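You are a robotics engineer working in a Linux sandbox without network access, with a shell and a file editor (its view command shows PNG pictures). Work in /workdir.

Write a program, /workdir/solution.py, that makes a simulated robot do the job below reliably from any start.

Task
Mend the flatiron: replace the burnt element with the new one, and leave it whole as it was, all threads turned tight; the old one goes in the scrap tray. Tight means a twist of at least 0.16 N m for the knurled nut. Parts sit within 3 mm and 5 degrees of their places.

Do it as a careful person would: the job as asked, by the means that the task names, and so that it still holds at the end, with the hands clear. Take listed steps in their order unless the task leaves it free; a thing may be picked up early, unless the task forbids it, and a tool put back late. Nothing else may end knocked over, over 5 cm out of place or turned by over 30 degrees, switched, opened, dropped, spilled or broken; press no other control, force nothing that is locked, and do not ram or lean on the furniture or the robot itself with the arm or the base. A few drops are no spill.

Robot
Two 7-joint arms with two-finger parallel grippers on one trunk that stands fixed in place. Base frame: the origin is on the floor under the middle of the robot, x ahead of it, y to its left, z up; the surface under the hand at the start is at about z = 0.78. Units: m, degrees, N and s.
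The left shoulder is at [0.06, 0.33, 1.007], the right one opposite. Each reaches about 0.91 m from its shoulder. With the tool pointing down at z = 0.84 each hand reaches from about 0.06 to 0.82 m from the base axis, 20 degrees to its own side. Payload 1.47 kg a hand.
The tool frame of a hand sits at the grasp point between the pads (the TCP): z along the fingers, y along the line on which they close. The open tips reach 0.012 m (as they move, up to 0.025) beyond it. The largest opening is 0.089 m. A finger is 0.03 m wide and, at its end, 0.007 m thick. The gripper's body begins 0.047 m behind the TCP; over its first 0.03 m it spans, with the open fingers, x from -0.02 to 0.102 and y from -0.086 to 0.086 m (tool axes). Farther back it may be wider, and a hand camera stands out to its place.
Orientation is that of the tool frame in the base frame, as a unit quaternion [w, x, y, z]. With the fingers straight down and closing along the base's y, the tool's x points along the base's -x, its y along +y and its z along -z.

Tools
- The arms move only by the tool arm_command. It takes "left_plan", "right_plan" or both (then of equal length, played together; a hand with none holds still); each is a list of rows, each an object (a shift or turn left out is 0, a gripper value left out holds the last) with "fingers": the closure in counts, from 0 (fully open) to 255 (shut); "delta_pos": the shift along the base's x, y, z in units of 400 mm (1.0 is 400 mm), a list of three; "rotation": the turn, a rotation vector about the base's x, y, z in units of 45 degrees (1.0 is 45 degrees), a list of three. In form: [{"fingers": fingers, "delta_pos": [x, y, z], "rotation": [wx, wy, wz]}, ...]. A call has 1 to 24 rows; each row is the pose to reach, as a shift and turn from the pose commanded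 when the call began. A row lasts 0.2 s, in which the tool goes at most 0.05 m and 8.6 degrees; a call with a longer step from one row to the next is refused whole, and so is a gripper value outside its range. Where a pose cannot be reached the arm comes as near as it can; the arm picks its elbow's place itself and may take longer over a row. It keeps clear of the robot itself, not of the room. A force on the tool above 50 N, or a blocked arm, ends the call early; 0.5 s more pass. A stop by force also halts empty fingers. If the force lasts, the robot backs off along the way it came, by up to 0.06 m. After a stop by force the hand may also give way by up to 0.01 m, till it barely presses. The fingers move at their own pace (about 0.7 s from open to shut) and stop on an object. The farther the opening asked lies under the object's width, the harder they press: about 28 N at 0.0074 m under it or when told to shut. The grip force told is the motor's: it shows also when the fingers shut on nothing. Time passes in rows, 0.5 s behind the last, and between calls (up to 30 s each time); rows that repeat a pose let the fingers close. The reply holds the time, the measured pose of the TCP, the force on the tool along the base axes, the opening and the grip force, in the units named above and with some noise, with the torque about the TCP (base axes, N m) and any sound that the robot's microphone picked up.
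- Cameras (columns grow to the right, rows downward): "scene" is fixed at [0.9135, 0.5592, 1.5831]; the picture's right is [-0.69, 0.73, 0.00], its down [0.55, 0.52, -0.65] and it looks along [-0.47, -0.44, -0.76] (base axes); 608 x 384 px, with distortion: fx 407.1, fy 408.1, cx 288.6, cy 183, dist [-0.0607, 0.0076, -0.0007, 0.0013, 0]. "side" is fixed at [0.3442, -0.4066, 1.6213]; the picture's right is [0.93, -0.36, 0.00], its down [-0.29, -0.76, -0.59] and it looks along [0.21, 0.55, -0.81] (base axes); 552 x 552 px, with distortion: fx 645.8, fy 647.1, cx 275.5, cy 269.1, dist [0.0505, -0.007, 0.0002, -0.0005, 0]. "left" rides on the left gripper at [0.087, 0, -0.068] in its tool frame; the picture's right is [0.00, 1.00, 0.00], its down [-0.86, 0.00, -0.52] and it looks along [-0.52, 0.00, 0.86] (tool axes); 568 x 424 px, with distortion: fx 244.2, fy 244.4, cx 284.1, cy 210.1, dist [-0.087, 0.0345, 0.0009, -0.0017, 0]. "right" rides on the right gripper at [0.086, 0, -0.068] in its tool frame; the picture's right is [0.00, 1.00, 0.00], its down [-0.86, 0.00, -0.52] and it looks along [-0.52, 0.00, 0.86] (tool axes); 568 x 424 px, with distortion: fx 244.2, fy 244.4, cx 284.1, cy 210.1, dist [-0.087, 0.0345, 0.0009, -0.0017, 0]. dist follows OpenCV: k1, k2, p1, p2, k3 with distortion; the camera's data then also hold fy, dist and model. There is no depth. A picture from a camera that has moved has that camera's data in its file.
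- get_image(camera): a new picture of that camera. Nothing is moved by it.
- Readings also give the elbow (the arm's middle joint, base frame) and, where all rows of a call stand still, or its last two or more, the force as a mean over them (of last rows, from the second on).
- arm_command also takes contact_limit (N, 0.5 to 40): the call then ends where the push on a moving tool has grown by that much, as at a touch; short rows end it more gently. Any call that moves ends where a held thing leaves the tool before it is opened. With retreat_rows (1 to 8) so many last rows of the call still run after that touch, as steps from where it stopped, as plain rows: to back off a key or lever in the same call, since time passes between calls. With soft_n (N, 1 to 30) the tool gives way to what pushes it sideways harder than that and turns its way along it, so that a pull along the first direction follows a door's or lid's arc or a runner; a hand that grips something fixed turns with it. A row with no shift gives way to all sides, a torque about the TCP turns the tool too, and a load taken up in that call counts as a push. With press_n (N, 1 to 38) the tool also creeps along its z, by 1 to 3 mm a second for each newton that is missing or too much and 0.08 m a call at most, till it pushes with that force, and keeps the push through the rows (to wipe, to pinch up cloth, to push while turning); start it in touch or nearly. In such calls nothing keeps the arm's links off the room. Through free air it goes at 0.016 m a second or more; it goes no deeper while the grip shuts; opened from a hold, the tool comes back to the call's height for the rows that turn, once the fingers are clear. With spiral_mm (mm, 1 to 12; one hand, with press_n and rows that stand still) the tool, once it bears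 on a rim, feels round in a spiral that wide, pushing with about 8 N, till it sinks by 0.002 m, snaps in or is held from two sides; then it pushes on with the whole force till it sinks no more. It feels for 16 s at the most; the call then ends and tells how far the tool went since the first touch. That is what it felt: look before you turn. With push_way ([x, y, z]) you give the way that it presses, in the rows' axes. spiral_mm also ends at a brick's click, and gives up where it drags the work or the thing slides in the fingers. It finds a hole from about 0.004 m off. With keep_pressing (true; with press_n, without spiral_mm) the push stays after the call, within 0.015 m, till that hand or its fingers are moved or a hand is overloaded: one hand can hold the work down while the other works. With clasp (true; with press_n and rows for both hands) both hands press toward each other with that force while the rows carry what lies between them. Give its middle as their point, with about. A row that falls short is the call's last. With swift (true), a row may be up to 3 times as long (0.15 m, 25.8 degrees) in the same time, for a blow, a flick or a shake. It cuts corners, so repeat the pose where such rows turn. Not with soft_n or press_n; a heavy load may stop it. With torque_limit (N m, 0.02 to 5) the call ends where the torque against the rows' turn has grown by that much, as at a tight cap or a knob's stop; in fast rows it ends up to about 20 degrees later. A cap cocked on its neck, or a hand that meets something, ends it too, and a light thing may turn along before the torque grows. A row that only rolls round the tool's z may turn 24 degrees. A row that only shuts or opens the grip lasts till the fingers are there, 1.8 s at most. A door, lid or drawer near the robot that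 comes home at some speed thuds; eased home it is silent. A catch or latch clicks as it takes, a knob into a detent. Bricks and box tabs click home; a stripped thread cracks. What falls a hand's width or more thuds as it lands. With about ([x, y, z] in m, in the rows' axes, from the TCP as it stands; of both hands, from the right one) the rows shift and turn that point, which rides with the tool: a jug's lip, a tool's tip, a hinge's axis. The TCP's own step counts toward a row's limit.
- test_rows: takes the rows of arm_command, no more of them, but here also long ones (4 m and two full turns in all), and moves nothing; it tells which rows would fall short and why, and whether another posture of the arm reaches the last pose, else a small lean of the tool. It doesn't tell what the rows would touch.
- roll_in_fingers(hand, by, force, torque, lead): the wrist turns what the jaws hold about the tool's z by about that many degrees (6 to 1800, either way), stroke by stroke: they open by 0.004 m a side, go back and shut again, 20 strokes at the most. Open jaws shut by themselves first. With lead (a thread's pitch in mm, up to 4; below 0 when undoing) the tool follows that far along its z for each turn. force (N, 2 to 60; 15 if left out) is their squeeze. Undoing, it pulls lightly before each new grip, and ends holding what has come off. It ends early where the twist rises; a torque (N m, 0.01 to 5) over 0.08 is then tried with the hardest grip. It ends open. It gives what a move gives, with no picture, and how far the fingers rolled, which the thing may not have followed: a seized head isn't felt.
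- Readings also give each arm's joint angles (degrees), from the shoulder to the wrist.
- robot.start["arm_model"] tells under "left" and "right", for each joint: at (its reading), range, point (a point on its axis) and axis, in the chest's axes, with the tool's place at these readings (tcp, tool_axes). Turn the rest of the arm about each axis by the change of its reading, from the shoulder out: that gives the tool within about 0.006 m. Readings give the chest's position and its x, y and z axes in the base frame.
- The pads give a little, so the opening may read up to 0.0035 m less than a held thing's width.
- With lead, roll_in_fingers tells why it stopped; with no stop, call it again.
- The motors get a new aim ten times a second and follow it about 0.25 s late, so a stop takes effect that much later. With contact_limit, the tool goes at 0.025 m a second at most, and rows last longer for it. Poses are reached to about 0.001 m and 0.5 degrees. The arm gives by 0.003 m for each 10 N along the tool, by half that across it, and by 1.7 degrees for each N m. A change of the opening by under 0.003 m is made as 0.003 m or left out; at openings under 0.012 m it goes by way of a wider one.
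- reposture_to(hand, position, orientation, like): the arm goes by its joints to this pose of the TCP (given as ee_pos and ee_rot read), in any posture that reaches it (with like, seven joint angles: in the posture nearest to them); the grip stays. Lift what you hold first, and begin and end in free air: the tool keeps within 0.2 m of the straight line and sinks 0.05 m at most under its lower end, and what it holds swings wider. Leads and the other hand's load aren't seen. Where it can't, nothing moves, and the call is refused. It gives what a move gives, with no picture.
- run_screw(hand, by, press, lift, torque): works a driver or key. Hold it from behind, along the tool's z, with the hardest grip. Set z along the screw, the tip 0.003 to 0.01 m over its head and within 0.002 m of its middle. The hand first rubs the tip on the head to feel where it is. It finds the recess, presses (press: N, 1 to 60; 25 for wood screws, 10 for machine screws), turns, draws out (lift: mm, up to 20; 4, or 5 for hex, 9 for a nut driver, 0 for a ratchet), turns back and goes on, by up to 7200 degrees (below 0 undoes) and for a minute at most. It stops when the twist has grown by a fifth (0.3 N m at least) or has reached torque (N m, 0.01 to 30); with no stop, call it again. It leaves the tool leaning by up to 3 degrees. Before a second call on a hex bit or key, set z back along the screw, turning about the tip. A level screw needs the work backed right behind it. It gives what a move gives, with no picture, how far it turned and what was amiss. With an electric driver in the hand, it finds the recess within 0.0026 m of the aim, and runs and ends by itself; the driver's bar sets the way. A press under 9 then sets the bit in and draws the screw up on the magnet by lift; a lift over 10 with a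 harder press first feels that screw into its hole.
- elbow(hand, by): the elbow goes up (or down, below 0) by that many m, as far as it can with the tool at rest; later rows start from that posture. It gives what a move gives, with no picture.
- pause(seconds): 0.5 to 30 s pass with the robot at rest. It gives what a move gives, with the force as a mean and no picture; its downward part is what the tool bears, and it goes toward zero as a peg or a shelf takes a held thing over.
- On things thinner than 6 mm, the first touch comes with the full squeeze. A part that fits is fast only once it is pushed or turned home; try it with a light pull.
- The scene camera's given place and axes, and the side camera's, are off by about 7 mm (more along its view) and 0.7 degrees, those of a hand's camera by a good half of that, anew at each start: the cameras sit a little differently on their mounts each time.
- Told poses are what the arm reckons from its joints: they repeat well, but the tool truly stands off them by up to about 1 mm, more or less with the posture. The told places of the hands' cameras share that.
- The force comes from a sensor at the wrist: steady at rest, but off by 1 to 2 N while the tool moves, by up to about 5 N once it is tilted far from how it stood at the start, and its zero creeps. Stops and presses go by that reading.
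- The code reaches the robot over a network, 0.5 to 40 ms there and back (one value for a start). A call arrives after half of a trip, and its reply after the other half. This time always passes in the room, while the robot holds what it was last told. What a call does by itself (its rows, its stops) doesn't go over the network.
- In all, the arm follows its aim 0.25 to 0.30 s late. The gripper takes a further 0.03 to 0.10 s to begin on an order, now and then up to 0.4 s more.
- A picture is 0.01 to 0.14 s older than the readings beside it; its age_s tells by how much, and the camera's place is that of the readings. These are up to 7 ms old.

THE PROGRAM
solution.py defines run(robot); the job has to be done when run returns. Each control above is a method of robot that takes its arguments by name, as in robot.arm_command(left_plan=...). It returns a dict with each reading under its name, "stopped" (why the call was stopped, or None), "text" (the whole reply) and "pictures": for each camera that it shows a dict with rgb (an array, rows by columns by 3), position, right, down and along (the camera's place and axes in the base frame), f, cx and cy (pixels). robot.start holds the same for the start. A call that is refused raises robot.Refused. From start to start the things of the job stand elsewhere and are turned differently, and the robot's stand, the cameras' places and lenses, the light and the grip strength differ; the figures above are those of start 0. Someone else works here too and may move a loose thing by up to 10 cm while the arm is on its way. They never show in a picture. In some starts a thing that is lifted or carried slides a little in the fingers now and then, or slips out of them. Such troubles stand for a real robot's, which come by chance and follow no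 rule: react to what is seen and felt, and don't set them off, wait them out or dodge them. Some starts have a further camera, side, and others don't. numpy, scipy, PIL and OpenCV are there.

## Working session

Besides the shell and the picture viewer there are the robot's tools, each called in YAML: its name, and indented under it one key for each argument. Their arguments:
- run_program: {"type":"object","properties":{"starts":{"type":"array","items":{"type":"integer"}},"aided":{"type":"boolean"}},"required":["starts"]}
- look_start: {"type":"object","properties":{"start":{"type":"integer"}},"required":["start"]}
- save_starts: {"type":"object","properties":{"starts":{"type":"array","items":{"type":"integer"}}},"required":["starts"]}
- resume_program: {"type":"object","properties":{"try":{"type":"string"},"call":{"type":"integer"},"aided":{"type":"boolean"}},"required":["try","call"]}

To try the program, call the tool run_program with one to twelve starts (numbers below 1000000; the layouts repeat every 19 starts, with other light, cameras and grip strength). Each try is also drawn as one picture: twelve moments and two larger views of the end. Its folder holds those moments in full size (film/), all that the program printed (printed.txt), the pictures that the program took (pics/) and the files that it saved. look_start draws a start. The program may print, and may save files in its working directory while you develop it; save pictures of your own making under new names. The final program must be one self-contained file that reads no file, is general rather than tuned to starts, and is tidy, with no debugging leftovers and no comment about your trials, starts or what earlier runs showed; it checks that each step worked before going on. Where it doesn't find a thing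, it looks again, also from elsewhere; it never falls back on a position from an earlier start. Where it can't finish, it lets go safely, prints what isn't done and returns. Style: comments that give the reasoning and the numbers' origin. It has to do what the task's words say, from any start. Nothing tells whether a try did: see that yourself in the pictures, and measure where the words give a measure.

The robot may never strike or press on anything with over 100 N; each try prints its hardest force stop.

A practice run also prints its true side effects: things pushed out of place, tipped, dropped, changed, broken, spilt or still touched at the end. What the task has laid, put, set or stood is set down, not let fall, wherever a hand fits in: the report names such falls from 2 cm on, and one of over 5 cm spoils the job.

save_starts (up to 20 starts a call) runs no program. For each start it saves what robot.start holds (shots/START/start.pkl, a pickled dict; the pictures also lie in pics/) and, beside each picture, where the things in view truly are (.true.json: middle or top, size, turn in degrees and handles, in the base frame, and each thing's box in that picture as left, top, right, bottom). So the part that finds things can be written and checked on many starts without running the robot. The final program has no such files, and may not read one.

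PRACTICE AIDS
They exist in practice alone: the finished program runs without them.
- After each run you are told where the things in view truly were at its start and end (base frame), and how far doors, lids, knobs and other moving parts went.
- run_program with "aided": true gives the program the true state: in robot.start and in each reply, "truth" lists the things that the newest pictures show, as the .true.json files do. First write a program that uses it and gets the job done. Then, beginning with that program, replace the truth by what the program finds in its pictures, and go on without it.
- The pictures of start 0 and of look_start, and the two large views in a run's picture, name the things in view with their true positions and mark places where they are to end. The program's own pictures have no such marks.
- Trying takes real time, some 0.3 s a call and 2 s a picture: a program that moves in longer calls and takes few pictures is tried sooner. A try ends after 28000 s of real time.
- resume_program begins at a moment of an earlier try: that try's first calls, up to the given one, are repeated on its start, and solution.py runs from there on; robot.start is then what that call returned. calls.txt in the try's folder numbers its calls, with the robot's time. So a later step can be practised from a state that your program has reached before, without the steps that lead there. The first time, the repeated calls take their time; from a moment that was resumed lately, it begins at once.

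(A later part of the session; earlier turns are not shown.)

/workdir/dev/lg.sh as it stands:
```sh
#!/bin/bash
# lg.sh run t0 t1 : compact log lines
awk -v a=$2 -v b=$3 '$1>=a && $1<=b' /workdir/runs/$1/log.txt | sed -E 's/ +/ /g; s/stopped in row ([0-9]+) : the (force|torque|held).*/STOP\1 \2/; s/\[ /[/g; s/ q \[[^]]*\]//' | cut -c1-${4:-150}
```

```bash
cd /workdir; dev/lg.sh 016_start5 520 600 170 | grep -v look
```

```text
 521.4 . (636.9 153.8 970.3 | -61.2 0.3 -0.2) lag [-0.1 -0. -0.1] F [0.1 -0.7 -1. ] tz 0.0 op 24.0 28.5 
 521.4 MEASURE_HOLD
 522.4 . (637.0 153.8 970.5 | -61.2 0.4 -0.1) lag [-0. -0. 0.1] F [-0.2 -0.7 -0.8] tz 0.0 op 24.0 27.4 
 522.4 FIT handle [46] g1 score 0.58 tone 0.34 seen 210 (636.9 153.1 897.1 | -61.4 0.1 -0.2) ERR [0.5 -0.5 1.1] yaw -0.4 tilt 1
 522.4 => hold - nominal (1.1 -0.2 0.6 | -0.2 -0.3 -0.1) cpu 0.6
 526.8 . (637.0 154.1 896.3 | -61.2 0.4 -0.1) lag [-0. 0.3 -0.2] F [-0.2 -0.6 -1. ] tz 0.0 op 24.0 28.3 
 528.4 . (637.8 153.9 892.8 | -61.3 0.1 0.1) lag [0.8 0.1 5.3] F [-0.5 -0.6 0.2] tz 0.0 op 24.0 28.1 STOP5 force
 529.6 . (637.1 154.4 892.9 | -61.3 0.1 0.1) lag [-0.7 0.5 5.4] F [-0.2 -0.5 0.4] tz 0.0 op 24.0 27.4 STOP3 force
 529.6 RELEASE
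 530.7 . (637.1 154.4 892.9 | -61.3 0.1 0.1) lag [0. 0. 0.] F [-0.4 -0.5 0.3] tz 0.0 op 55.3 0.1 
 531.9 . (636.7 154.3 949.8 | -61.3 0.3 0.1) lag [-0.4 -0.1 -0.2] F [-0.4 -0.4 0.2] tz 0.0 op 55.3 0.0 
 531.9 FIND handle
 532.8 . (636.8 152.8 950.0 | -61.3 0.4 0.0) lag [-0.5 -0.4 -0. ] F [-0.4 -0.4 0.1] tz 0.0 op 55.3 0.1 
 533.9 . (636.8 152.9 950.0 | -61.3 0.4 0.0) lag [-0.5 -0.3 -0. ] F [-0.4 -0.5 0.1] tz 0.0 op 55.3 0.1 
 533.9 FIT iron [47] g1 score 0.67 tone 0.29 seen 387 (637.2 153.5 784.1 | -61.5 0.0 0.0) ERR [0.8 0.2 0.1] yaw 0.5 tilt 0
 533.9 FASTEN nut
 533.9 TRANSFER nut
 533.9 RELEASE
 533.9 FIND iron
 535.5 . (636.8 152.9 950.0 | -61.3 0.4 0.0) lag [-0.4 -0.6 -0. ] F [-0.3 -0.4 0.1] tz 0.0 op 55.3 0.1 
 536.5 . (636.8 152.9 950.0 | -61.3 0.4 0.0) lag [-0.4 -0.6 -0. ] F [-0.3 -0.4 0.1] tz 0.0 op 55.3 0.0 
 536.5 FIT iron [48] g1 score 0.67 tone 0.42 seen 387 (637.2 153.6 784.2 | -61.5 0.0 0.0) ERR [0.7 0.2 0.2] yaw 0.5 tilt 0
 536.5 FIND nut
 539.2 . (706.5 282.9 950.1 | -69.8 -0.2 -0.0) lag [-0.1 -1.1 0.1] F [-0.3 -0.4 0.2] tz 0.01 op 55.3 0.0 
 540.2 . (706.5 282.9 950.1 | -69.8 -0.2 -0.0) lag [-0.1 -1.1 0.1] F [-0.2 -0.4 0.2] tz 0.01 op 55.3 0.2 
 540.2 FIT nut [49] g1 score 0.77 tone 0.90 seen 89 (706.4 283.8 779.8 | -69.8 0.2 -0.2) ERR [0.4 0.8 -0.2] yaw 128.2 tilt 0
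 540.2 DRAW_IN nut
 540.2 => False cpu 0.0
 540.2 PICK nut
 540.2 GRASP nut
 542.6 . (706.6 283.5 837.3 | -69.8 0.2 0.0) lag [-0. -0.2 0. ] F [-0.3 -0.5 0.4] tz 0.01 op 55.3 0.1 
 544.5 . (706.4 283.8 806.9 | -69.8 0.2 -0.1) lag [-0.1 0. -0.4] F [-0.4 -0.5 0.2] tz 0.01 op 55.3 0.1 
 545.9 . (706.4 283.8 806.8 | -69.8 0.2 -0.1) lag [-0.1 0. -0.5] F [-0.5 -0.6 0.1] tz 0.0 op 26.0 28.0 
 548.0 . (706.4 283.6 837.9 | -69.8 0.2 -0.1) lag [-0.1 -0.2 0.6] F [-0.3 -0.6 -0.4] tz -0.01 op 26.0 27.8 
 549.5 . (706.3 284.1 949.4 | -69.8 0.2 -0.1) lag [-0.2 0.3 -0.1] F [-0.3 -0.5 -0.6] tz 0.01 op 26.0 27.9 
 549.5 MOUNT nut
 550.9 . (612.7 197.4 949.1 | -61.6 -0.1 -0.1) lag [-0.6 -0.1 -0.4] F [-0.4 -0.6 -0.2] tz 0.0 op 26.0 27.8 
 550.9 MEASURE_HOLD
 551.9 . (613.5 197.4 949.3 | -61.6 -0.0 -0.3) lag [0.2 -0.1 -0.2] F [-0.3 -0.4 -0.3] tz 0.01 op 26.0 27.6 
 551.9 FIT nut [50] g1 score 0.79 tone 0.58 seen 68 (612.6 198.7 921.5 | -61.6 -0.1 -0.3) ERR [-0.4 1.8 -0.5] yaw 127.4 tilt 0
 551.9 => hold - nominal (-1.5 -0.0 -0.3 | -0.0 -0.2 -0.0) cpu 0.2
 553.6 . (614.6 196.8 934.2 | -61.6 0.0 -0.2) lag [0.5 0.8 0.2] F [-0.4 -0.5 -0.3] tz 0.01 op 26.0 27.9 
 554.6 . (613.7 195.6 934.2 | -61.6 -0.0 -0.3) lag [-0.4 -0.4 0.2] F [-0.4 -0.4 -0.4] tz 0.01 op 26.0 28.1 
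 556.3 . (614.4 195.7 928.9 | -61.6 -0.1 -0.1) lag [0.3 -0.3 3.9] F [-2.3 0. 4.8] tz 0.01 op 26.0 27.8 
 556.3 MEASURE_HOLD
 557.3 . (614.4 195.6 928.9 | -61.6 -0.1 -0.1) lag [0.3 -0.4 3.9] F [-2.2 0. 4.9] tz 0.01 op 26.0 27.9 
 557.3 FIT nut [51] g1 score 0.80 tone 0.66 seen 68 (613.6 196.9 901.0 | -61.5 0.1 -0.2) ERR [-0.4 1.9 -1. ] yaw 127.5 tilt 0
 557.3 => hold - nominal (-1.5 0.0 -0.4 | 0.0 0.0 -0.0) cpu 0.2
 558.7 . (614.8 195.6 928.9 | -61.6 0.0 -0.2) lag [0.7 -0.4 10.7] F [-0.6 -0.4 0.4] tz 0.01 op 26.0 28.0 STOP3 force
 558.7 PRINT nut: it did not come to rest on its seat
 560.4 . (614.5 195.9 948.9 | -61.6 -0.0 -0.3) lag [-0.3 0.3 -0.6] F [-0.5 -0.4 -0.5] tz 0.01 op 26.0 27.6 
 560.4 LAY nut
 561.7 . (705.2 285.2 949.3 | -70.0 -0.1 0.2) lag [0.2 0.2 -0.2] F [-0.4 -0.5 -0.4] tz 0.01 op 26.0 28.1 
 561.7 MEASURE_HOLD
 562.7 . (704.9 284.9 949.5 | -70.0 0.0 0.3) lag [-0.1 -0.1 0. ] F [-0.4 -0.5 -0.3] tz 0.0 op 26.0 28.6 
 562.7 FIT nut [52] g1 score 0.74 tone 0.50 seen 68 (704.3 286.7 921.4 | -69.9 -0.0 0.2) ERR [-0.7 2.7 -1.6] yaw 128.1 tilt 0
 562.7 => hold - nominal (-1.9 -0.0 -0.6 | 0.0 -0.0 0.0) cpu 0.2
 564.3 . (705.8 283.3 837.9 | -70.0 0.1 0.1) lag [0.1 0.1 -0.2] F [-0.3 -0.3 -0.3] tz 0.01 op 26.0 27.7 
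 566.2 . (706.0 283.3 813.4 | -70.0 0.1 0.1) lag [0.3 0.1 0.3] F [-0.5 -0.4 -0.2] tz 0.0 op 26.0 28.2 
 568.0 . (706.1 283.2 807.0 | -70.0 0.1 0.1) lag [0.4 -0. 6.9] F [-0.3 -0.4 0.4] tz 0.01 op 26.0 27.9 STOP6 force
 568.0 RELEASE
 569.3 . (706.1 283.3 806.9 | -70.0 0.1 0.1) lag [0. 0.1 -0.1] F [-0.4 -0.5 0.1] tz 0.01 op 54.7 0.0 
 570.4 . (705.4 283.6 837.4 | -70.0 0.1 0.1) lag [-0.7 0.4 0.4] F [-0.3 -0.4 0. ] tz 0.0 op 54.7 0.0 
 572.0 . (705.7 283.2 950.3 | -70.0 0.1 0.1) lag [-0.4 0. 0.3] F [-0.4 -0.4 0. ] tz 0.01 op 54.7 0.2 
 572.0 RELEASE
 572.0 FIND iron
 573.1 . (636.5 153.6 949.6 | -61.4 -0.1 0.1) lag [-0.7 0. -0.4] F [-0.4 -0.6 0. ] tz 0.01 op 54.7 0.1 
 574.1 . (637.6 153.4 950.5 | -61.5 -0.1 -0.1) lag [0.4 -0.2 0.5] F [-0.5 -0.4 0. ] tz 0.0 op 54.7 0.1 
 574.1 FIT iron [53] g1 score 0.66 tone 0.31 seen 385 (637.3 153.5 784.3 | -61.5 0.0 0.0) ERR [0.9 0.2 0.3] yaw 0.5 tilt 0
 574.1 FIND nut
 576.1 . (705.8 284.7 950.4 | -70.0 0.0 -0.2) lag [0.4 -0.3 0.4] F [-0.6 -0.6 0.5] tz 0.01 op 54.7 0.1 
 577.2 . (706.0 284.8 950.3 | -69.9 0.1 -0.1) lag [0.6 -0.2 0.3] F [-0.3 -0.4 0.3] tz 0.01 op 54.7 0.3 
 577.2 FIT nut [54] g1 score 0.75 tone 0.90 seen 87 (706.1 283.5 778.9 | -70.0 0.1 0.1) ERR [0.1 0.5 -1.1] yaw 128.0 tilt 0
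 577.2 DRAW_IN nut
 577.2 => False cpu 0.0
 577.2 PICK nut
 578.4 . (706.2 283.6 950.1 | -69.9 0.1 -0.1) lag [0.2 0.1 0.1] F [-0.5 -0.4 0.3] tz 0.01 op 54.7 0.1 
 578.4 GRASP nut
 579.8 . (705.7 283.9 835.8 | -69.9 0.1 -0.2) lag [-0.3 0.5 -0.6] F [-0.5 -0.2 0.1] tz 0.0 op 54.7 0.1 
 581.7 . (706.3 283.3 806.2 | -70.0 0.1 -0.1) lag [0.3 -0.2 -0.2] F [-0.6 -0.4 0.2] tz 0.01 op 54.7 0.0 
 583.1 . (706.3 283.3 806.2 | -69.9 0.1 -0.1) lag [0.3 -0.2 -0.2] F [-0.6 -0.3 0.2] tz 0.01 op 26.0 28.0 
 585.2 . (706.1 283.5 836.3 | -69.9 0.1 -0.1) lag [0.1 0. -0.1] F [-0.6 -0.2 -0.3] tz 0.01 op 26.0 27.5 
 586.8 . (705.9 283.7 950.1 | -69.9 0.1 -0.1) lag [-0.1 0.2 0.6] F [-0.5 -0.3 -0.4] tz 0.01 op 26.0 27.9 
 586.8 MOUNT nut
 588.0 . (613.0 197.6 949.8 | -61.5 -0.0 0.2) lag [-0.5 0.1 0.3] F [-0.3 -0.2 -0.2] tz 0.01 op 26.0 28.4 
 588.0 MEASURE_HOLD
 589.1 . (613.4 197.7 949.9 | -61.6 -0.0 0.2) lag [-0.1 0.2 0.4] F [-0.4 -0.2 -0.3] tz 0.02 op 26.0 28.6 
 589.1 FIT nut [55] g1 score 0.81 tone 0.68 seen 68 (612.3 199.6 922.3 | -61.5 0.1 0.0) ERR [-0.7 2.6 -1.7] yaw 127.5 tilt 0
 589.1 => hold - nominal (-2.2 -0.0 -0.1 | 0.0 0.1 0.0) cpu 0.2
 590.8 . (614.3 195.5 933.8 | -61.6 -0.0 0.2) lag [-0.2 -0.1 -0.1] F [-0.7 -0.3 -0.2] tz 0.02 op 26.0 27.4 
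 592.6 . (615.1 195.3 928.2 | -61.6 -0.2 0.3) lag [0.6 -0.3 3.3] F [-0.7 -0.6 4.3] tz 0.01 op 26.0 27.3 
 592.6 MEASURE_HOLD
 593.6 . (615.1 195.3 928.2 | -61.6 -0.2 0.3) lag [0.6 -0.3 3.3] F [-0.7 -0.6 4.3] tz 0.01 op 26.0 27.4 
 593.6 FIT nut [56] g1 score 0.81 tone 0.68 seen 68 (614.2 197.0 900.7 | -61.5 0.3 0.2) ERR [-0.8 1.9 -1.3] yaw 127.5 tilt 1
 593.6 => hold - nominal (-2.0 -0.1 -0.0 | 0.0 0.4 0.1) cpu 0.1
 594.9 . (615.5 195.2 928.2 | -61.6 0.1 0.1) lag [1. -0.4 10.3] F [-0.6 -0.2 0.8] tz 0.01 op 26.0 28.2 STOP3 force
 594.9 PRINT nut: it did not come to rest on its seat
 596.6 . (614.5 195.7 949.5 | -61.6 0.1 0.1) lag [-1. 0.5 0. ] F [-0.5 -0.3 -0.4] tz 0.0 op 26.0 27.9 
 596.6 LAY nut
 597.9 . (705.3 285.2 950.9 | -70.2 -0.3 0.1) lag [0.3 0.2 1.4] F [-0.4 -0.3 -0.2] tz 0.0 op 26.0 27.9 
 597.9 MEASURE_HOLD
 598.9 . (705.2 285.2 949.6 | -70.0 -0.2 0.1) lag [0.2 0.2 0.1] F [-0.5 -0.2 -0.2] tz 0.01 op 26.0 28.0 
 598.9 FIT nut [57] g1 score 0.76 tone 0.60 seen 68 (704.4 287.2 922.0 | -70.0 0.5 0.0) ERR [-0.6 3.1 -1. ] yaw 128.0 tilt 0
 598.9 => hold - nominal (-2.2 -0.1 -0.1 | 0.0 0.6 0.1) cpu 0.1
```

```bash
cd /workdir; dev/lg.sh 016_start6 640 775 150 | grep -v look | grep -v MEASURE | cut -c1-150 | awk 'NR<45 || NR>95'
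```

```text
 641.7 . (699.8 138.3 895.7 | -100.5 -0.2 0.0) lag [0.1 -0.5 -0.6] F [0.5 0.2 -0.8] tz 0.0 op 24.0 28.1 
 643.2 . (699.9 138.2 892.9 | -100.4 -0.2 0.0) lag [0.2 -0.6 5.6] F [0.2 0.2 0.4] tz 0.01 op 24.0 28.0 STOP5 force
 644.4 . (699.9 138.1 892.9 | -100.4 -0.2 0.0) lag [0. -0.1 5.6] F [0.3 0.6 0.6] tz 0.04 op 24.0 28.3 STOP3 force
 644.4 RELEASE
 645.8 . (699.9 138.1 892.9 | -100.4 -0.2 0.0) lag [0. 0. 0.] F [0.5 0.5 0.3] tz 0.0 op 55.3 0.0 
 646.9 . (700.3 138.6 949.9 | -100.4 -0.1 0.1) lag [0.4 0.5 -0.1] F [0.3 0.1 0.7] tz 0.0 op 55.3 0.0 
 646.9 FIND handle
 647.8 . (700.3 138.6 949.6 | -100.4 -0.2 0.0) lag [0.7 0.7 -0.4] F [0.3 0.1 0.5] tz 0.0 op 55.3 0.0 
 648.9 . (700.2 138.6 949.6 | -100.4 -0.2 0.0) lag [0.6 0.7 -0.4] F [0.3 0.3 0.4] tz 0.0 op 55.3 0.1 
 648.9 FIT iron [56] g1 score 0.64 tone 0.57 seen 379 (699.8 137.8 783.9 | -100.4 0.0 0.0) ERR [1.1 0.5 -0.1] yaw -0.4 tilt 0
 648.9 FASTEN nut
 648.9 TRANSFER nut
 648.9 RELEASE
 648.9 FIND iron
 650.4 . (700.2 138.6 949.6 | -100.4 -0.2 0.0) lag [0.6 0.7 -0.4] F [0.3 0.2 0.5] tz 0.01 op 55.3 0.0 
 650.4 FIT iron [57] g1 score 0.64 tone 0.56 seen 379 (699.8 137.8 783.9 | -100.4 0.0 0.0) ERR [1.1 0.5 -0.1] yaw -0.4 tilt 0
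 650.4 FIND nut
 652.2 . (741.2 292.0 950.7 | -60.0 -0.3 -0.2) lag [-0. 0.2 0.7] F [0. 0.6 0.1] tz 0.0 op 55.3 0.1 
 653.2 . (741.2 291.7 950.6 | -60.3 -0.1 -0.2) lag [-0. -0.1 0.6] F [0.5 0.2 0.5] tz 0.0 op 55.3 0.1 
 653.2 FIT nut [58] g1 score 0.03 tone 0.02 seen 89 (742.2 291.9 779.6 | -59.9 -0.0 -0.2) ERR [31.2 -11. -0.4] yaw 168.1 tilt 0
 653.2 FIT nut [58] g4 score 0.69 tone 0.93 seen 89 (709.8 304.1 778.1 | -59.9 1.7 0.8) ERR [-1.2 0.9 -1.9] yaw 168.1 tilt 0
 654.9 . (710.1 303.4 950.8 | -60.3 -0.1 -0.1) lag [0.2 0.2 0.8] F [0. 0.4 0.1] tz -0.01 op 55.3 0.1 
 656.0 . (709.9 303.1 950.4 | -60.3 -0.1 -0.1) lag [0. -0.1 0.4] F [0.1 0.6 0.2] tz 0.0 op 55.3 0.0 
 656.0 FIT nut [59] g1 score 0.71 tone 0.92 seen 87 (710.3 304.0 778.1 | -59.9 1.7 0.8) ERR [-0.7 0.8 -1.9] yaw 168.1 tilt 0
 656.0 DRAW_IN nut
 656.0 => False cpu 0.0
 656.0 PICK nut
 657.1 . (709.9 303.2 950.3 | -60.3 -0.1 -0.2) lag [-0.4 0.1 0.3] F [0.3 0.7 0.3] tz -0.01 op 55.3 0.1 
 657.1 GRASP nut
 658.4 . (710.2 302.6 835.4 | -59.8 1.6 0.8) lag [-0.2 0.4 -0.2] F [0.2 -0.1 0.6] tz 0.0 op 55.3 0.1 
 660.6 . (711.3 303.4 808.9 | -59.8 1.5 1.2) lag [1. 0.3 3.3] F [0.1 0.1 4.1] tz 0.02 op 55.6 0.9 
 661.9 . (712.6 303.7 812.3 | -59.8 1.5 1.7) lag [2.3 0.6 6.7] F [0.9 0.7 7.8] tz -0.01 op 26.0 27.8 
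 664.1 . (710.5 303.4 835.7 | -59.7 1.7 0.9) lag [0.2 0.3 0.1] F [0.7 0.2 -0.3] tz 0.01 op 26.0 27.5 
 665.6 . (710.4 303.1 949.8 | -59.7 1.7 0.9) lag [0.1 -0. 0.3] F [0.5 0.1 0. ] tz -0.01 op 26.0 27.4 
 665.6 MOUNT nut
 667.7 . (709.1 186.8 949.7 | -100.4 -0.1 0.2) lag [0.2 -0.2 0.2] F [0.5 0.4 0.2] tz 0.01 op 26.0 28.1 
 668.7 . (709.1 186.8 949.7 | -100.4 -0.1 0.2) lag [0.2 -0.2 0.2] F [0.5 0.4 0.3] tz 0.0 op 26.0 27.3 
 668.7 FIT nut [60] g1 score 0.51 tone 0.43 seen 67 (708.7 183.0 922.0 | -100.4 -0.4 0.2) ERR [-0.3 -3. 5. ] yaw 167.6 tilt 2
 668.7 => hold - nominal (3.8 0.2 -0.2 | 0.0 -0.3 -0.0) cpu 0.2
 671.2 . (709.1 191.0 934.1 | -100.4 0.2 -0.1) lag [-0.2 0.4 0.4] F [0.5 0.5 0.4] tz 0.0 op 26.0 28.6 
 672.6 . (710.0 190.4 933.9 | -100.3 0.3 0.2) lag [0.7 -0.2 9.2] F [0.5 0.4 0.6] tz 0.01 op 26.0 28.2 STOP4 force
 673.5 . (709.7 190.3 934.8 | -100.3 0.3 0.1) lag [-0.3 -0.1 0.1] F [0.4 0.2 -0.2] tz 0.01 op 26.0 27.8 
 674.6 . (709.8 190.3 935.0 | -100.3 0.3 0.2) lag [-0.2 -0.1 0.3] F [0.3 0.1 -0.2] tz 0.01 op 26.0 27.2 
 674.6 FIT nut [61] g1 score 0.50 tone 0.42 seen 69 (709.6 186.8 907.1 | -100.3 0.1 0.2) ERR [-0.4 -3.2 4.1] yaw 167.7 tilt 2
 717.7 MOUNT nut
 719.0 . (706.8 186.7 950.0 | -100.0 0.2 -0.0) lag [-0.7 -0.8 0.5] F [0.3 0.3 0.2] tz 0.01 op 25.2 28.2 
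 720.0 . (708.1 187.4 949.7 | -100.3 0.2 -0.0) lag [0.6 -0.1 0.2] F [0.2 0. 0.3] tz 0.01 op 25.2 28.0 
 720.0 FIT nut [67] g1 score 0.46 tone 0.43 seen 64 (707.3 183.9 921.9 | -100.3 0.1 -0.0) ERR [-0.7 -5.1 4.9] yaw 176.7 tilt 0
 720.0 => hold - nominal (3.7 -0.1 -0.3 | 0.0 -0.1 0.0) cpu 0.3
 721.8 . (708.6 191.5 935.0 | -100.3 0.2 -0.0) lag [0.3 0.5 1.2] F [0.6 0. 2.1] tz 0.01 op 25.2 27.7 
 723.2 . (708.6 191.7 934.9 | -100.3 0.2 -0.1) lag [0.3 0.7 10.1] F [0.3 0.7 1.3] tz 0.01 op 24.8 27.9 STOP4 force
 724.1 . (708.7 191.6 934.9 | -100.3 0.2 -0.1) lag [0.1 -0.1 0.1] F [0.5 0.8 0.7] tz 0.01 op 24.8 28.1 
 725.1 . (708.7 191.6 934.9 | -100.3 0.2 -0.0) lag [0.1 -0.1 0.1] F [0.5 0.6 0.4] tz 0.02 op 24.8 27.7 
 725.1 FIT nut [68] g1 score 0.50 tone 0.44 seen 63 (708.3 189.7 907.0 | -100.3 0.2 -0.0) ERR [-0.7 -3.3 5. ] yaw 177.7 tilt 2
 725.1 => hold - nominal (2.0 -0.0 -0.3 | 0.0 0.0 -0.0) cpu 0.2
 726.8 . (708.2 190.1 934.7 | -99.8 -0.2 0.3) lag [0.1 -0.6 0.9] F [0.1 0.6 1.6] tz -0.01 op 24.8 27.8 STOP2 force
 727.7 . (707.8 191.2 934.8 | -100.3 0.0 0.2) lag [-0.3 0.5 1. ] F [0. 0.6 2.7] tz -0.01 op 24.8 27.7 
 729.0 . (707.8 191.6 934.6 | -100.1 -0.1 0.2) lag [-0.3 0.9 9.8] F [0.6 0.9 1.3] tz 0.0 op 24.8 27.9 STOP4 force
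 730.0 . (707.8 191.4 934.6 | -100.1 -0.1 0.2) lag [0. -0.2 -0.2] F [0.5 0.7 1.1] tz 0.0 op 24.8 27.3 
 731.0 . (707.9 191.4 934.7 | -100.1 -0.1 0.2) lag [0.1 -0.2 -0.1] F [0.6 0.8 0.7] tz 0.0 op 24.8 27.9 
 731.0 FIT nut [69] g1 score 0.53 tone 0.41 seen 63 (707.7 189.8 906.7 | -100.2 0.1 0.2) ERR [-0.3 -3.2 4.7] yaw 177.8 tilt 3
 731.0 => hold - nominal (1.5 -0.0 -0.5 | 0.0 0.2 -0.0) cpu 0.2
 732.1 . (708.0 187.3 934.0 | -100.1 -0.1 0.2) lag [0.4 -0.5 0. ] F [0.1 0.8 0.2] tz 0.01 op 24.8 28.2 
 733.1 . (708.0 187.2 933.9 | -100.1 -0.1 0.2) lag [0.4 -0.6 -0.1] F [0.2 0.7 0.1] tz 0.01 op 24.8 28.0 
 734.4 . (707.1 187.5 933.4 | -100.1 -0.1 0.2) lag [-0.5 -0.3 8.4] F [-0.1 0.2 1.1] tz 0.0 op 24.8 27.8 STOP4 force
 735.3 . (708.0 187.9 934.7 | -100.1 -0.1 0.2) lag [0.9 0.4 -0.3] F [0.3 -0.2 0.4] tz 0.01 op 24.8 28.1 
 736.3 . (707.9 187.9 934.6 | -100.1 -0.1 0.2) lag [0.8 0.4 -0.4] F [0.5 -0.3 0.1] tz 0.0 op 24.8 28.0 
 736.3 FIT nut [70] g1 score 0.56 tone 0.45 seen 63 (707.8 186.6 906.4 | -100.2 0.4 0.2) ERR [-0.3 -2.4 4.4] yaw 177.8 tilt 3
 736.3 => hold - nominal (1.3 -0.0 -0.7 | -0.0 0.5 -0.0) cpu 0.3
 737.6 . (709.3 190.1 934.6 | -100.2 -0.4 -0.2) lag [0.3 0.7 0.4] F [0.1 0.6 0.9] tz 0.0 op 24.8 27.6 
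 738.5 . (709.7 189.4 934.7 | -100.2 -0.4 -0.2) lag [0.7 0. 0.5] F [0.1 1.1 2.6] tz 0.0 op 24.8 28.2 
 740.0 . (709.6 189.2 934.7 | -100.2 -0.4 -0.2) lag [0.6 -0.2 9.5] F [0.2 0.5 1.5] tz 0.0 op 24.8 28.2 STOP5 force
 741.0 . (709.6 189.2 934.7 | -100.2 -0.6 -0.2) lag [0. 0. -0.5] F [0.1 0.5 1. ] tz 0.0 op 24.8 28.0 
 742.0 . (709.6 189.2 934.7 | -100.2 -0.6 -0.2) lag [0. 0. -0.5] F [-0.2 0.3 0.8] tz 0.01 op 24.8 27.8 
 742.0 FIT nut [71] g1 score 0.56 tone 0.45 seen 63 (709.3 188.0 906.3 | -100.2 0.3 -0.2) ERR [-0.6 -2. 4.3] yaw 177.8 tilt 4
 742.0 => hold - nominal (1.0 0.0 -0.9 | -0.0 0.7 -0.0) cpu 0.1
 743.1 . (706.5 189.8 934.8 | -100.2 -0.6 -0.2) lag [-0.2 0.2 0.5] F [0.7 0.3 0.5] tz 0.01 op 24.8 27.3 
 744.3 . (706.9 189.9 934.7 | -100.2 -0.5 0.0) lag [0.2 0.3 9.4] F [1. 0.3 0.8] tz 0.01 op 24.8 28.1 STOP4 force
 745.3 . (706.1 189.4 934.8 | -100.1 -0.5 0.0) lag [-0.8 -0.5 -0.5] F [0.9 1.2 0.7] tz 0.01 op 24.8 27.8 
 746.3 . (706.1 189.4 934.8 | -100.1 -0.5 0.0) lag [-0.8 -0.5 -0.5] F [0.8 1.2 0.6] tz 0.01 op 24.8 28.1 
 746.3 FIT nut [72] g1 score 0.56 tone 0.43 seen 63 (706.0 188.4 906.2 | -100.2 0.5 0.0) ERR [-0. -1.6 4.2] yaw 177.8 tilt 4
 746.3 => hold - nominal (0.7 0.1 -1.1 | -0.0 1.0 -0.0) cpu 0.2
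 747.5 . (708.1 188.0 934.5 | -100.2 -1.2 0.0) lag [-0.5 0.2 -0. ] F [0.6 0. 0.1] tz 0.01 op 24.8 27.8 
 748.8 . (707.7 187.6 933.5 | -100.2 -1.2 0.0) lag [-0.9 -0.2 8. ] F [-0.2 -0.3 0.6] tz 0.0 op 24.8 27.3 STOP4 force
 750.1 . (707.6 187.6 933.4 | -100.2 -1.2 0.0) lag [-0.1 0. 7.9] F [-0.2 0.2 0.5] tz 0.0 op 24.8 28.4 STOP4 force
 751.1 . (707.8 187.5 935.4 | -100.2 -1.1 0.1) lag [0.2 -0.1 -0.1] F [0.4 0.1 -0.2] tz 0.0 op 24.8 27.6 
 752.1 . (707.7 187.5 935.3 | -100.2 -1.2 0.0) lag [0.1 -0.1 -0.2] F [0.5 0.1 -0.1] tz 0.0 op 24.8 28.4 
 752.1 FIT nut [73] g1 score 0.58 tone 0.44 seen 63 (707.6 186.4 906.6 | -100.2 -0.0 0.0) ERR [-0.4 -1.6 4.6] yaw 177.8 tilt 4
 752.1 => hold - nominal (0.5 0.1 -1.3 | -0.0 1.1 -0.0) cpu 0.2
 753.2 . (706.9 188.3 934.6 | -100.2 -1.2 0.0) lag [0.5 0.2 -0.1] F [0.7 0.1 -0.1] tz 0.0 op 24.8 28.3 
 755.0 . (706.6 187.1 926.8 | -100.2 -1.2 0.0) lag [0.2 -1. 1.1] F [-1.1 -2. 2.1] tz 0.02 op 24.8 27.7 
 756.0 . (706.6 187.1 926.8 | -100.2 -1.2 -0.1) lag [0.2 -1. 1.1] F [-0.5 -2.2 2.1] tz 0.02 op 24.8 27.6 
 756.0 FIT nut [74] g1 score 0.52 tone 0.41 seen 63 (706.2 185.0 898.0 | -100.2 -0.1 -0.1) ERR [-0.8 -2.9 4. ] yaw 177.8 tilt 0
 756.0 => hold - nominal (1.5 0.0 -1.4 | -0.0 1.1 -0.0) cpu 0.2
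 757.3 . (706.6 187.1 926.8 | -100.2 -1.2 -0.1) lag [0.2 -1. 7.9] F [0.4 -0.8 1. ] tz 0.01 op 24.8 28.0 STOP3 force
 757.3 PRINT nut: it did not come to rest on its seat
 758.5 . (707.1 190.7 927.0 | -100.0 -1.0 -0.1) lag [0.5 3.6 -22.5] F [-0.1 3.1 -3.2] tz -0.01 op 24.8 28.0 STOP4 force
 758.5 PRINT nut: it caught on something on the way up
 760.2 . (706.9 188.0 945.9 | -100.1 -1.1 -0.3) lag [-0.2 -2.7 -3.6] F [0. -0.3 -10.1] tz 0.01 op 24.8 27.7 
 760.2 LAY nut
 761.7 . (742.7 292.9 950.0 | -60.0 -0.3 0.0) lag [0.2 0.4 0.5] F [-0.1 0.4 -0.1] tz 0.0 op 24.8 28.3 
 762.8 . (742.6 292.7 949.6 | -60.1 -0.2 -0.1) lag [0.1 0.2 0.1] F [0.3 0.3 0.2] tz 0.0 op 24.8 28.3 
 762.8 FIT nut [75] g1 score 0.52 tone 0.47 seen 64 (743.8 290.3 920.7 | -60.1 1.2 -0.1) ERR [1.8 -3.8 4.7] yaw 179.9 tilt 8
 762.8 => hold - nominal (2.6 -0.1 -1.4 | -0.0 1.3 -0.0) cpu 0.1
 764.2 . (741.9 296.2 842.9 | -60.2 -1.6 0.2) lag [0.9 0.8 4. ] F [-0.1 1.4 5.6] tz -0.02 op 24.8 28.3 
 765.2 . (741.5 296.2 843.0 | -60.0 -1.3 -0.0) lag [0.5 0.8 29.1] F [0.9 1.3 1.6] tz 0.01 op 24.8 27.9 STOP2 force
 765.2 PRINT nut: something is in the way
 767.4 . (740.6 295.2 872.6 | -60.1 -1.3 -0.0) lag [-0.9 -1. -0.4] F [0. 0.6 0. ] tz -0.01 op 24.8 28.0 
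 768.5 . (740.5 295.0 949.0 | -60.1 -1.3 -0.0) lag [-1. -1.2 -0.5] F [0.1 0.1 0.1] tz 0.0 op 24.8 27.8 
 768.5 LAY nut
 769.4 . (742.3 292.0 949.1 | -60.0 -0.2 -0.1) lag [-0.2 -0.5 -0.4] F [0.3 0.5 -0.3] tz 0.01 op 24.8 28.1 
 770.5 . (742.3 292.0 949.3 | -60.0 -0.2 -0.1) lag [-0.2 -0.5 -0.2] F [0.1 0.4 -0.1] tz 0.01 op 24.8 27.7 
 770.5 FIT nut [76] g1 score 0.53 tone 0.46 seen 64 (743.5 289.6 920.4 | -60.0 1.4 -0.1) ERR [2.6 -3.6 5.4] yaw 180.0 tilt 8
 770.5 => hold - nominal (2.6 -0.2 -1.4 | -0.0 1.5 -0.0) cpu 0.1
 772.0 . (741.1 295.1 842.9 | -60.0 -1.6 0.2) lag [0.2 -0.4 4.1] F [-1.3 1.1 6.5] tz -0.03 op 24.8 28.1 
 773.0 . (741.3 295.1 843.1 | -60.0 -1.7 0.3) lag [0.4 -0.4 29.3] F [0.8 0.4 1.5] tz 0.02 op 24.8 27.6 STOP2 force
 773.0 PRINT nut: something is in the way
 773.0 PRINT Stopped: the nut could not be put in its place. Not done: screwing a nut on, screwing a nut on.
 773.0 WITHDRAW
```

View /workdir/runs/016_start6/film.png

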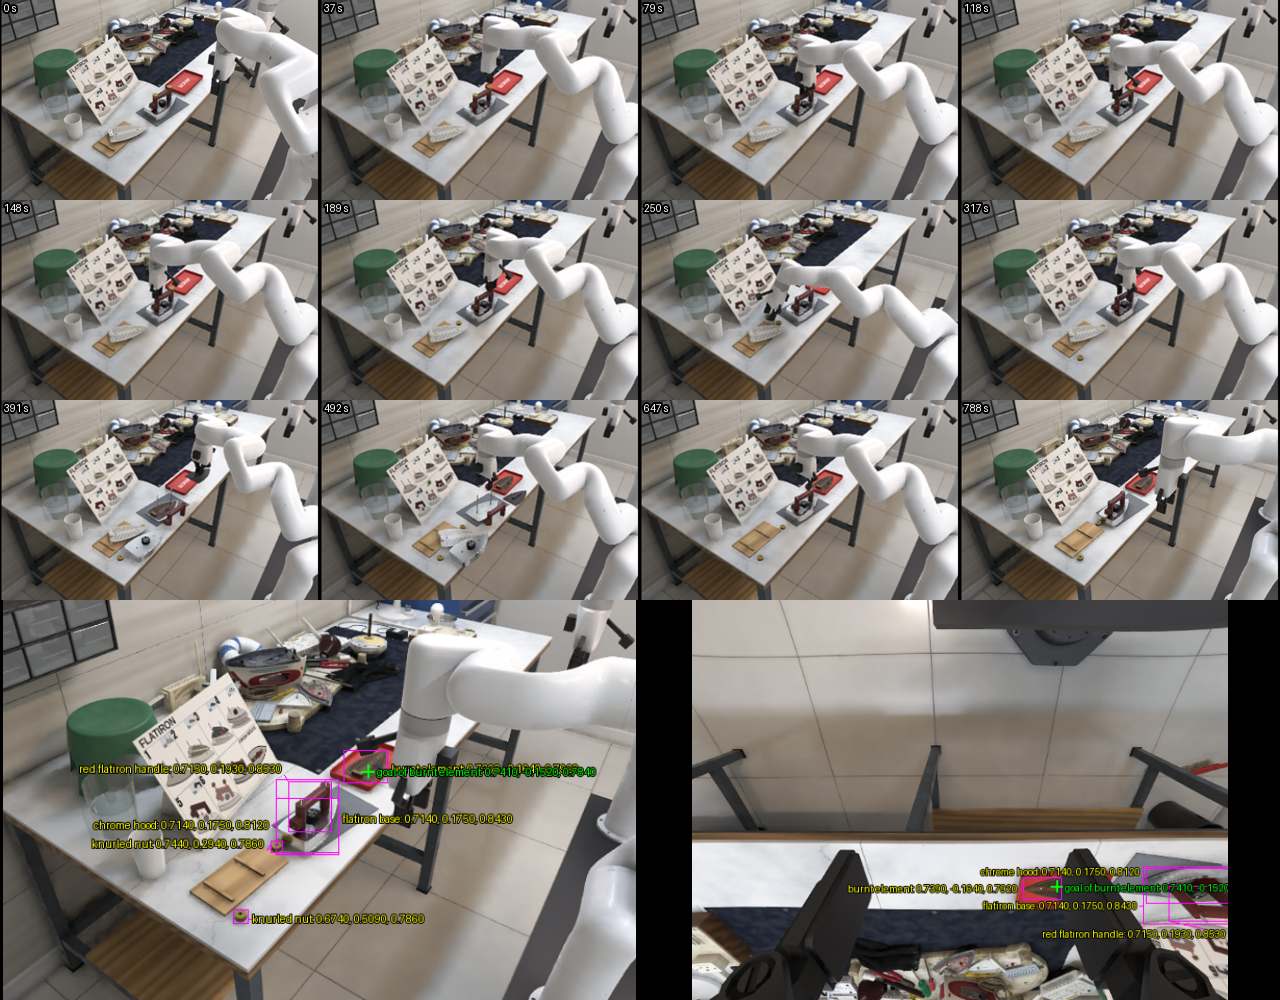

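```bash
cd /workdir; dev/lg.sh 016_start6 205 290 150 | grep -v look | grep -v MEASURE | cut -c1-150 | head -70; dev/lg.sh 016_start6 686 718 150 | grep -v look | grep -v MEASURE | head -50
```

```text
 207.7 . (690.0 88.7 919.1 | 139.1 -0.2 0.2) lag [-0.3 -0.5 0.1] F [-3. -1. 1.2] tz -0.02 op 25.2 28.2 
 211.4 . (690.3 89.2 918.8 | 179.0 -0.1 0.0) lag [0. -0. -0.2] F [0.8 -0.3 0.6] tz 0.0 op 32.5 0.1 
 215.2 . (690.2 88.3 919.8 | 139.1 -0.1 0.1) lag [-0.1 -0.9 -0.1] F [-0.4 -2.8 0.5] tz -0.02 op 25.7 27.9 
 218.9 . (690.1 89.3 920.8 | 179.0 0.5 -0.0) lag [-0.2 0.1 0.9] F [0.1 0.2 0.9] tz 0.0 op 32.5 0.0 
 222.7 . (690.1 88.4 921.3 | 139.1 0.1 0.1) lag [-0.2 -0.8 0.5] F [-1.7 -2.1 0.9] tz -0.02 op 25.7 27.9 
 226.4 . (690.5 89.5 920.5 | 179.1 0.2 -0.1) lag [0.2 0.3 -0.3] F [-0.3 0.6 0.7] tz 0.0 op 32.8 0.1 
 230.3 . (690.1 88.7 921.6 | 139.1 0.3 0.0) lag [-0.2 -0.5 -0.1] F [0. -0.7 0.6] tz 0.0 op 26.0 27.7 
 232.3 . (690.5 89.4 931.5 | 138.9 0.3 0.0) lag [0.2 0.2 -0.2] F [0.4 0.8 0. ] tz 0.0 op 26.0 27.7 
 233.8 . (690.2 88.7 949.1 | 138.9 0.3 0.0) lag [-0.1 -0.5 -0.4] F [0.1 0.3 0. ] tz 0.0 op 26.0 28.3 
 233.8 LAY nut
 236.7 . (715.3 259.1 933.5 | 60.8 -0.1 0.1) lag [40.3 -250.9 -16. ] F [2.8 0.4 0. ] tz 0.04 op 0.0 22.3 stopped : the held thing left the tool; the c
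 236.7 PRINT nut: it slipped out of the fingers
 236.7 RELEASE
 238.1 . (716.0 260.3 933.4 | 61.4 -0.1 0.4) lag [0.7 1.2 -0.1] F [0. 0.5 0.4] tz 0.0 op 54.7 0.1 
 239.0 . (715.4 260.6 950.4 | 61.5 -0.1 0.4) lag [0.1 1.5 0.4] F [0.6 -0.1 0.3] tz -0.01 op 54.7 0.1 
 239.0 RELEASE
 239.0 FIND nut
 240.0 . (715.6 260.0 949.8 | 61.4 -0.1 0.4) lag [0.3 0.9 -0.2] F [0. 0. 0.6] tz 0.0 op 54.7 0.1 
 240.0 FIT nut [14] g1 score 0.18 tone 0.03 seen 87 (719.7 260.6 905.9 | 60.8 -0.0 0.1) ERR [-24.3 -30.4 125.9] yaw -69.2 tilt 0
 240.0 FIT nut [14] g4 score 0.73 tone 0.66 seen 87 (809.8 287.3 779.6 | 60.8 0.3 0.9) ERR [-0.1 -0.7 -0.4] yaw 23.8 tilt 0
 243.2 . (728.0 292.0 990.1 | 136.9 -0.1 -0.2) lag [0.1 0. 0.1] F [0.1 0.7 0.5] tz 0.01 op 54.7 0.0 
 244.2 . (728.0 292.0 990.1 | 136.9 -0.1 -0.2) lag [0.1 0. 0.1] F [0.9 0.4 0.4] tz 0.0 op 54.7 0.1 
 244.2 FIT nut [15] g1 score 0.77 tone 0.83 seen 89 (810.5 287.4 779.5 | 60.8 0.3 0.9) ERR [0.6 -0.6 -0.5] yaw 23.8 tilt 0
 244.2 DRAW_IN nut
 246.5 . (783.9 279.7 949.4 | 60.4 -24.8 1.2) lag [0. 0.1 -0.6] F [0.2 0.1 1. ] tz 0.01 op 54.7 0.0 
 246.5 GRASP nut
 248.0 . (799.9 267.2 837.1 | 60.3 -24.8 0.8) lag [-0.2 0.3 0.5] F [0. 0.6 0.5] tz -0.03 op 54.7 0.0 
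 250.1 . (805.8 278.1 809.6 | 60.3 -24.7 0.9) lag [-0. 0. 0.2] F [0.4 0.8 0.7] tz 0.01 op 54.7 0.1 
 251.5 . (805.7 278.0 809.8 | 60.2 -24.7 0.9) lag [-0.1 -0.1 0.4] F [0.5 0.3 1. ] tz 0.01 op 26.0 27.6 
 253.2 . (805.8 278.1 817.5 | 60.3 -24.7 0.9) lag [-0. 0. 0.1] F [0.6 0.6 0.3] tz 0.01 op 26.0 27.6 
 254.8 . (779.4 279.3 817.4 | 60.2 -24.8 0.9) lag [25.5 -1.7 0. ] F [0.2 0.4 0.7] tz 0.0 op 0.0 19.1 STOP6 held
 254.8 PRINT nut: it slipped out of the fingers
 254.8 RELEASE
 256.1 . (779.6 279.2 817.4 | 60.2 -24.8 0.9) lag [0.2 -0.1 0. ] F [0.5 0.5 0.7] tz 0.02 op 55.3 0.1 
 257.2 . (779.0 278.8 847.4 | 60.2 -24.8 0.9) lag [-0.4 -0.5 0. ] F [0.1 0.6 0.3] tz -0.01 op 55.3 0.0 
 258.6 . (779.2 278.7 950.6 | 60.2 -24.7 0.8) lag [-0.2 -0.6 0.6] F [0.6 0.5 0.6] tz 0.02 op 55.3 0.1 
 258.6 RELEASE
 258.6 FIND nut
 260.5 . (728.6 292.2 990.0 | 136.9 0.1 -0.0) lag [-0. 0.2 0. ] F [0.5 0. 1. ] tz -0.02 op 55.3 0.1 
 261.6 . (728.7 292.1 990.1 | 136.8 0.0 0.1) lag [0.1 0.1 0.1] F [0.6 0.2 0.6] tz 0.0 op 55.3 0.1 
 261.6 FIT nut [16] g1 score 0.19 tone 0.20 seen 89 (808.6 287.8 779.5 | 60.8 0.3 0.9) ERR [16.7 -2.2 -0.5] yaw 26.8 tilt 0
 261.6 FIT nut [16] g4 score 0.79 tone 0.80 seen 90 (792.9 289.9 779.2 | 60.9 -0.9 1.1) ERR [1. -0.3 -0.8] yaw 26.9 tilt 0
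 264.7 . (741.1 292.3 950.4 | 60.9 0.1 0.2) lag [-0.2 0.2 0.4] F [0.3 0.8 0.8] tz 0.0 op 55.3 0.1 
 265.7 . (741.0 292.3 950.3 | 61.0 0.1 0.2) lag [-0.3 0.2 0.3] F [0.4 0.7 0.9] tz 0.0 op 55.3 0.1 
 265.7 FIT nut [17] g1 score 0.71 tone 0.48 seen 89 (791.9 289.8 779.2 | 60.9 -0.9 1.1) ERR [-0. -0.4 -0.8] yaw 26.9 tilt 0
 265.7 DRAW_IN nut
 267.1 . (769.0 284.4 949.4 | 60.6 -15.9 1.1) lag [-0.1 -0.3 -0.6] F [0.3 0.1 0.7] tz 0.02 op 55.3 0.1 
 267.1 GRASP nut
 268.6 . (785.1 275.6 837.7 | 60.7 -15.9 1.0) lag [-0.4 -0.4 0.3] F [0.4 0. 1.2] tz 0.0 op 55.3 0.1 
 270.6 . (788.4 283.8 808.6 | 60.7 -15.9 1.0) lag [-0.7 0.4 0. ] F [-0.1 0.3 0.8] tz -0.01 op 55.3 0.1 
 271.9 . (788.3 283.8 808.7 | 60.6 -15.8 1.1) lag [-0.8 0.4 0.1] F [-0.1 0.4 0.8] tz 0.01 op 25.7 28.0 
 273.7 . (788.7 283.4 816.5 | 60.7 -15.9 1.0) lag [-0.4 -0. -0.1] F [0.1 0.4 0.2] tz -0.01 op 25.7 28.3 
 275.8 . (756.6 285.7 816.5 | 60.7 -15.9 1.0) lag [-0.5 0.5 -0.1] F [0.4 0.6 0. ] tz 0.01 op 25.7 27.7 
 277.7 . (757.6 285.8 808.6 | 60.6 -15.9 1.1) lag [0.5 0.6 2. ] F [-0.1 0.1 3.3] tz 0.01 op 25.7 28.1 
 277.7 RELEASE
 279.1 . (756.7 284.7 806.5 | 60.6 -15.9 1.1) lag [-0.4 -0.5 -0.1] F [0.7 0.4 0.6] tz 0.02 op 54.7 0.1 
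 280.2 . (757.2 285.1 836.7 | 60.7 -15.9 1.0) lag [0.1 -0.1 0.1] F [0.1 0.2 0.2] tz 0.01 op 54.7 0.1 
 281.7 . (756.5 285.6 950.1 | 60.6 -15.9 1.1) lag [-0.6 0.4 0.1] F [0.7 0.2 0.5] tz 0.03 op 54.7 0.1 
 281.7 => True cpu 0.1
 281.7 RELEASE
 281.7 FIND nut
 282.8 . (742.0 292.4 949.9 | 60.7 0.0 0.0) lag [-0.3 0.5 -0.1] F [0.1 0.7 0.7] tz 0.0 op 54.7 0.1 
 283.8 . (742.0 292.3 950.1 | 60.7 0.0 0.0) lag [-0.3 0.4 0.1] F [0.3 0.3 1. ] tz 0.01 op 54.7 0.0 
 283.8 FIT nut [18] g1 score 0.74 tone 0.60 seen 78 (760.3 291.9 779.2 | 60.9 -1.0 1.1) ERR [-0.6 -0.2 -0.8] yaw 26.9 tilt 0
 283.8 DRAW_IN nut
 283.8 => False cpu 0.0
 283.8 PICK nut
 285.1 . (742.0 292.3 950.1 | 60.7 0.0 0.0) lag [-0.6 0.1 0.1] F [0.2 0.4 0.9] tz 0.01 op 54.7 0.1 
 285.1 GRASP nut
 286.6 . (760.6 290.2 837.0 | 60.8 -1.1 1.0) lag [-0.2 -0.3 0.3] F [0. 0.7 0.7] tz 0.0 op 54.7 0.0 
 687.1 . (708.5 188.0 926.0 | -100.4 -0.3 -0.2) lag [0. 0. 7.7] F [0.6 0.1 1.5] tz 0.01 op 25.7 28.2 STOP3 force
 687.1 PRINT nut: it did not come to rest on its seat
 688.3 . (707.1 188.1 924.9 | -100.4 -0.2 -0.8) lag [-1.4 0.1 -24.6] F [-2.2 0.9 -1.5] tz 0.0 op 25.7 27.1 STOP4 force
 688.3 PRINT nut: it caught on something on the way up
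 690.1 . (708.1 187.8 951.6 | -100.4 -0.2 -0.5) lag [1. -0.3 2.1] F [0.3 0.3 0.1] tz 0.0 op 25.7 27.8 
 690.1 LAY nut
 691.4 . (742.2 292.0 948.8 | -59.9 -0.1 0.1) lag [-0.3 -0.5 -0.7] F [0.5 0.8 -0.6] tz 0.0 op 25.7 28.2 
 692.4 . (742.3 292.3 949.3 | -60.0 -0.1 0.2) lag [-0.2 -0.2 -0.2] F [0.4 0.3 -0.2] tz 0.0 op 25.7 27.7 
 692.4 FIT nut [64] g1 score 0.54 tone 0.59 seen 66 (744.2 289.5 921.0 | -60.0 -1.3 0.3) ERR [1.1 -2.4 3. ] yaw 171.0 tilt 1
 692.4 => hold - nominal (3.3 0.1 -0.8 | -0.0 -1.2 0.0) cpu 0.1
 694.1 . (740.8 295.2 837.9 | -60.0 1.2 -0.2) lag [-0.3 0.3 -0.4] F [0.4 0.5 0.3] tz 0.02 op 25.7 28.1 
 696.0 . (741.2 295.1 812.9 | -60.0 1.2 -0.2) lag [0.1 0.2 -0.4] F [0.6 0.4 -0.1] tz 0.01 op 25.7 28.2 
 697.2 . (741.5 295.1 812.8 | -60.0 1.2 -0.2) lag [0.4 0.2 12.5] F [0.7 0.5 0.5] tz 0.01 op 25.7 28.2 STOP3 force
 697.2 RELEASE
 698.5 . (741.5 295.1 812.8 | -60.0 1.2 -0.2) lag [0. 0. 0.] F [0.8 0.4 0.4] tz 0.02 op 54.7 0.0 
 699.6 . (741.8 294.7 842.8 | -60.0 1.2 -0.0) lag [0.3 -0.4 0. ] F [0.6 0.4 0.2] tz 0.02 op 54.7 0.1 
 701.1 . (736.6 294.7 950.0 | -60.0 1.2 -0.0) lag [-0.9 -0.6 -0. ] F [0. 0.7 0.2] tz 0.01 op 54.7 0.1 
 701.1 RELEASE
 701.1 FIND iron
 703.1 . (700.2 138.7 949.8 | -100.3 0.1 -0.1) lag [0.4 0.9 -0.2] F [0.2 0.7 0.6] tz -0.01 op 54.7 0.0 
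 704.1 . (700.2 138.5 949.8 | -100.3 0.1 -0.1) lag [0.4 0.7 -0.2] F [0.1 0.7 0.6] tz 0.0 op 54.7 0.1 
 704.1 FIT iron [65] g1 score 0.64 tone 0.51 seen 378 (698.7 138.2 784.0 | -100.2 0.0 0.0) ERR [1. -0.1 -0. ] yaw -0.2 tilt 0
 704.1 FIND nut
 706.1 . (743.6 294.7 949.9 | -60.0 0.0 0.0) lag [0.7 2. -0.1] F [0.2 0.4 0.7] tz 0.0 op 54.7 0.1 
 707.1 . (742.8 294.1 949.8 | -60.2 0.0 0.0) lag [-0.1 1.4 -0.2] F [0.7 0.1 0.2] tz -0.01 op 54.7 0.1 
 707.1 FIT nut [66] g1 score 0.71 tone 0.93 seen 89 (743.0 293.7 784.4 | -60.0 0.1 -0.1) ERR [1.1 -1.3 4.4] yaw 173.0 tilt 0
 707.1 DRAW_IN nut
 707.1 => False cpu 0.0
 707.1 PICK nut
 709.0 . (742.8 294.0 950.2 | -60.2 0.1 0.1) lag [-0.3 0.3 0.2] F [0.3 0.3 -0.1] tz -0.01 op 54.7 0.1 
 709.0 GRASP nut
 710.5 . (743.1 293.4 842.0 | -60.1 0.0 0.0) lag [-0.1 -0.3 0.1] F [0. 0.2 0.4] tz 0.01 op 54.7 0.1 
 712.7 . (742.8 293.7 811.9 | -60.2 0.0 0.0) lag [-0.3 -0. 0. ] F [0.6 0.7 0.2] tz 0.02 op 54.7 0.0 
 714.0 . (743.5 293.9 812.9 | -60.1 0.0 0.3) lag [0.4 0.2 1. ] F [0.6 0.8 1.9] tz 0.02 op 25.7 27.8 
 716.2 . (742.9 293.7 842.0 | -60.3 0.1 0.1) lag [-0.2 -0. 0.1] F [0.4 0.4 0. ] tz 0.0 op 25.7 28.0 
 717.7 . (740.8 293.4 950.0 | -60.3 0.1 -0.1) lag [-0.3 -0.4 0.5] F [0.5 0.1 -0.1] tz 0.0 op 25.2 28.1 
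 717.7 MOUNT nut
```

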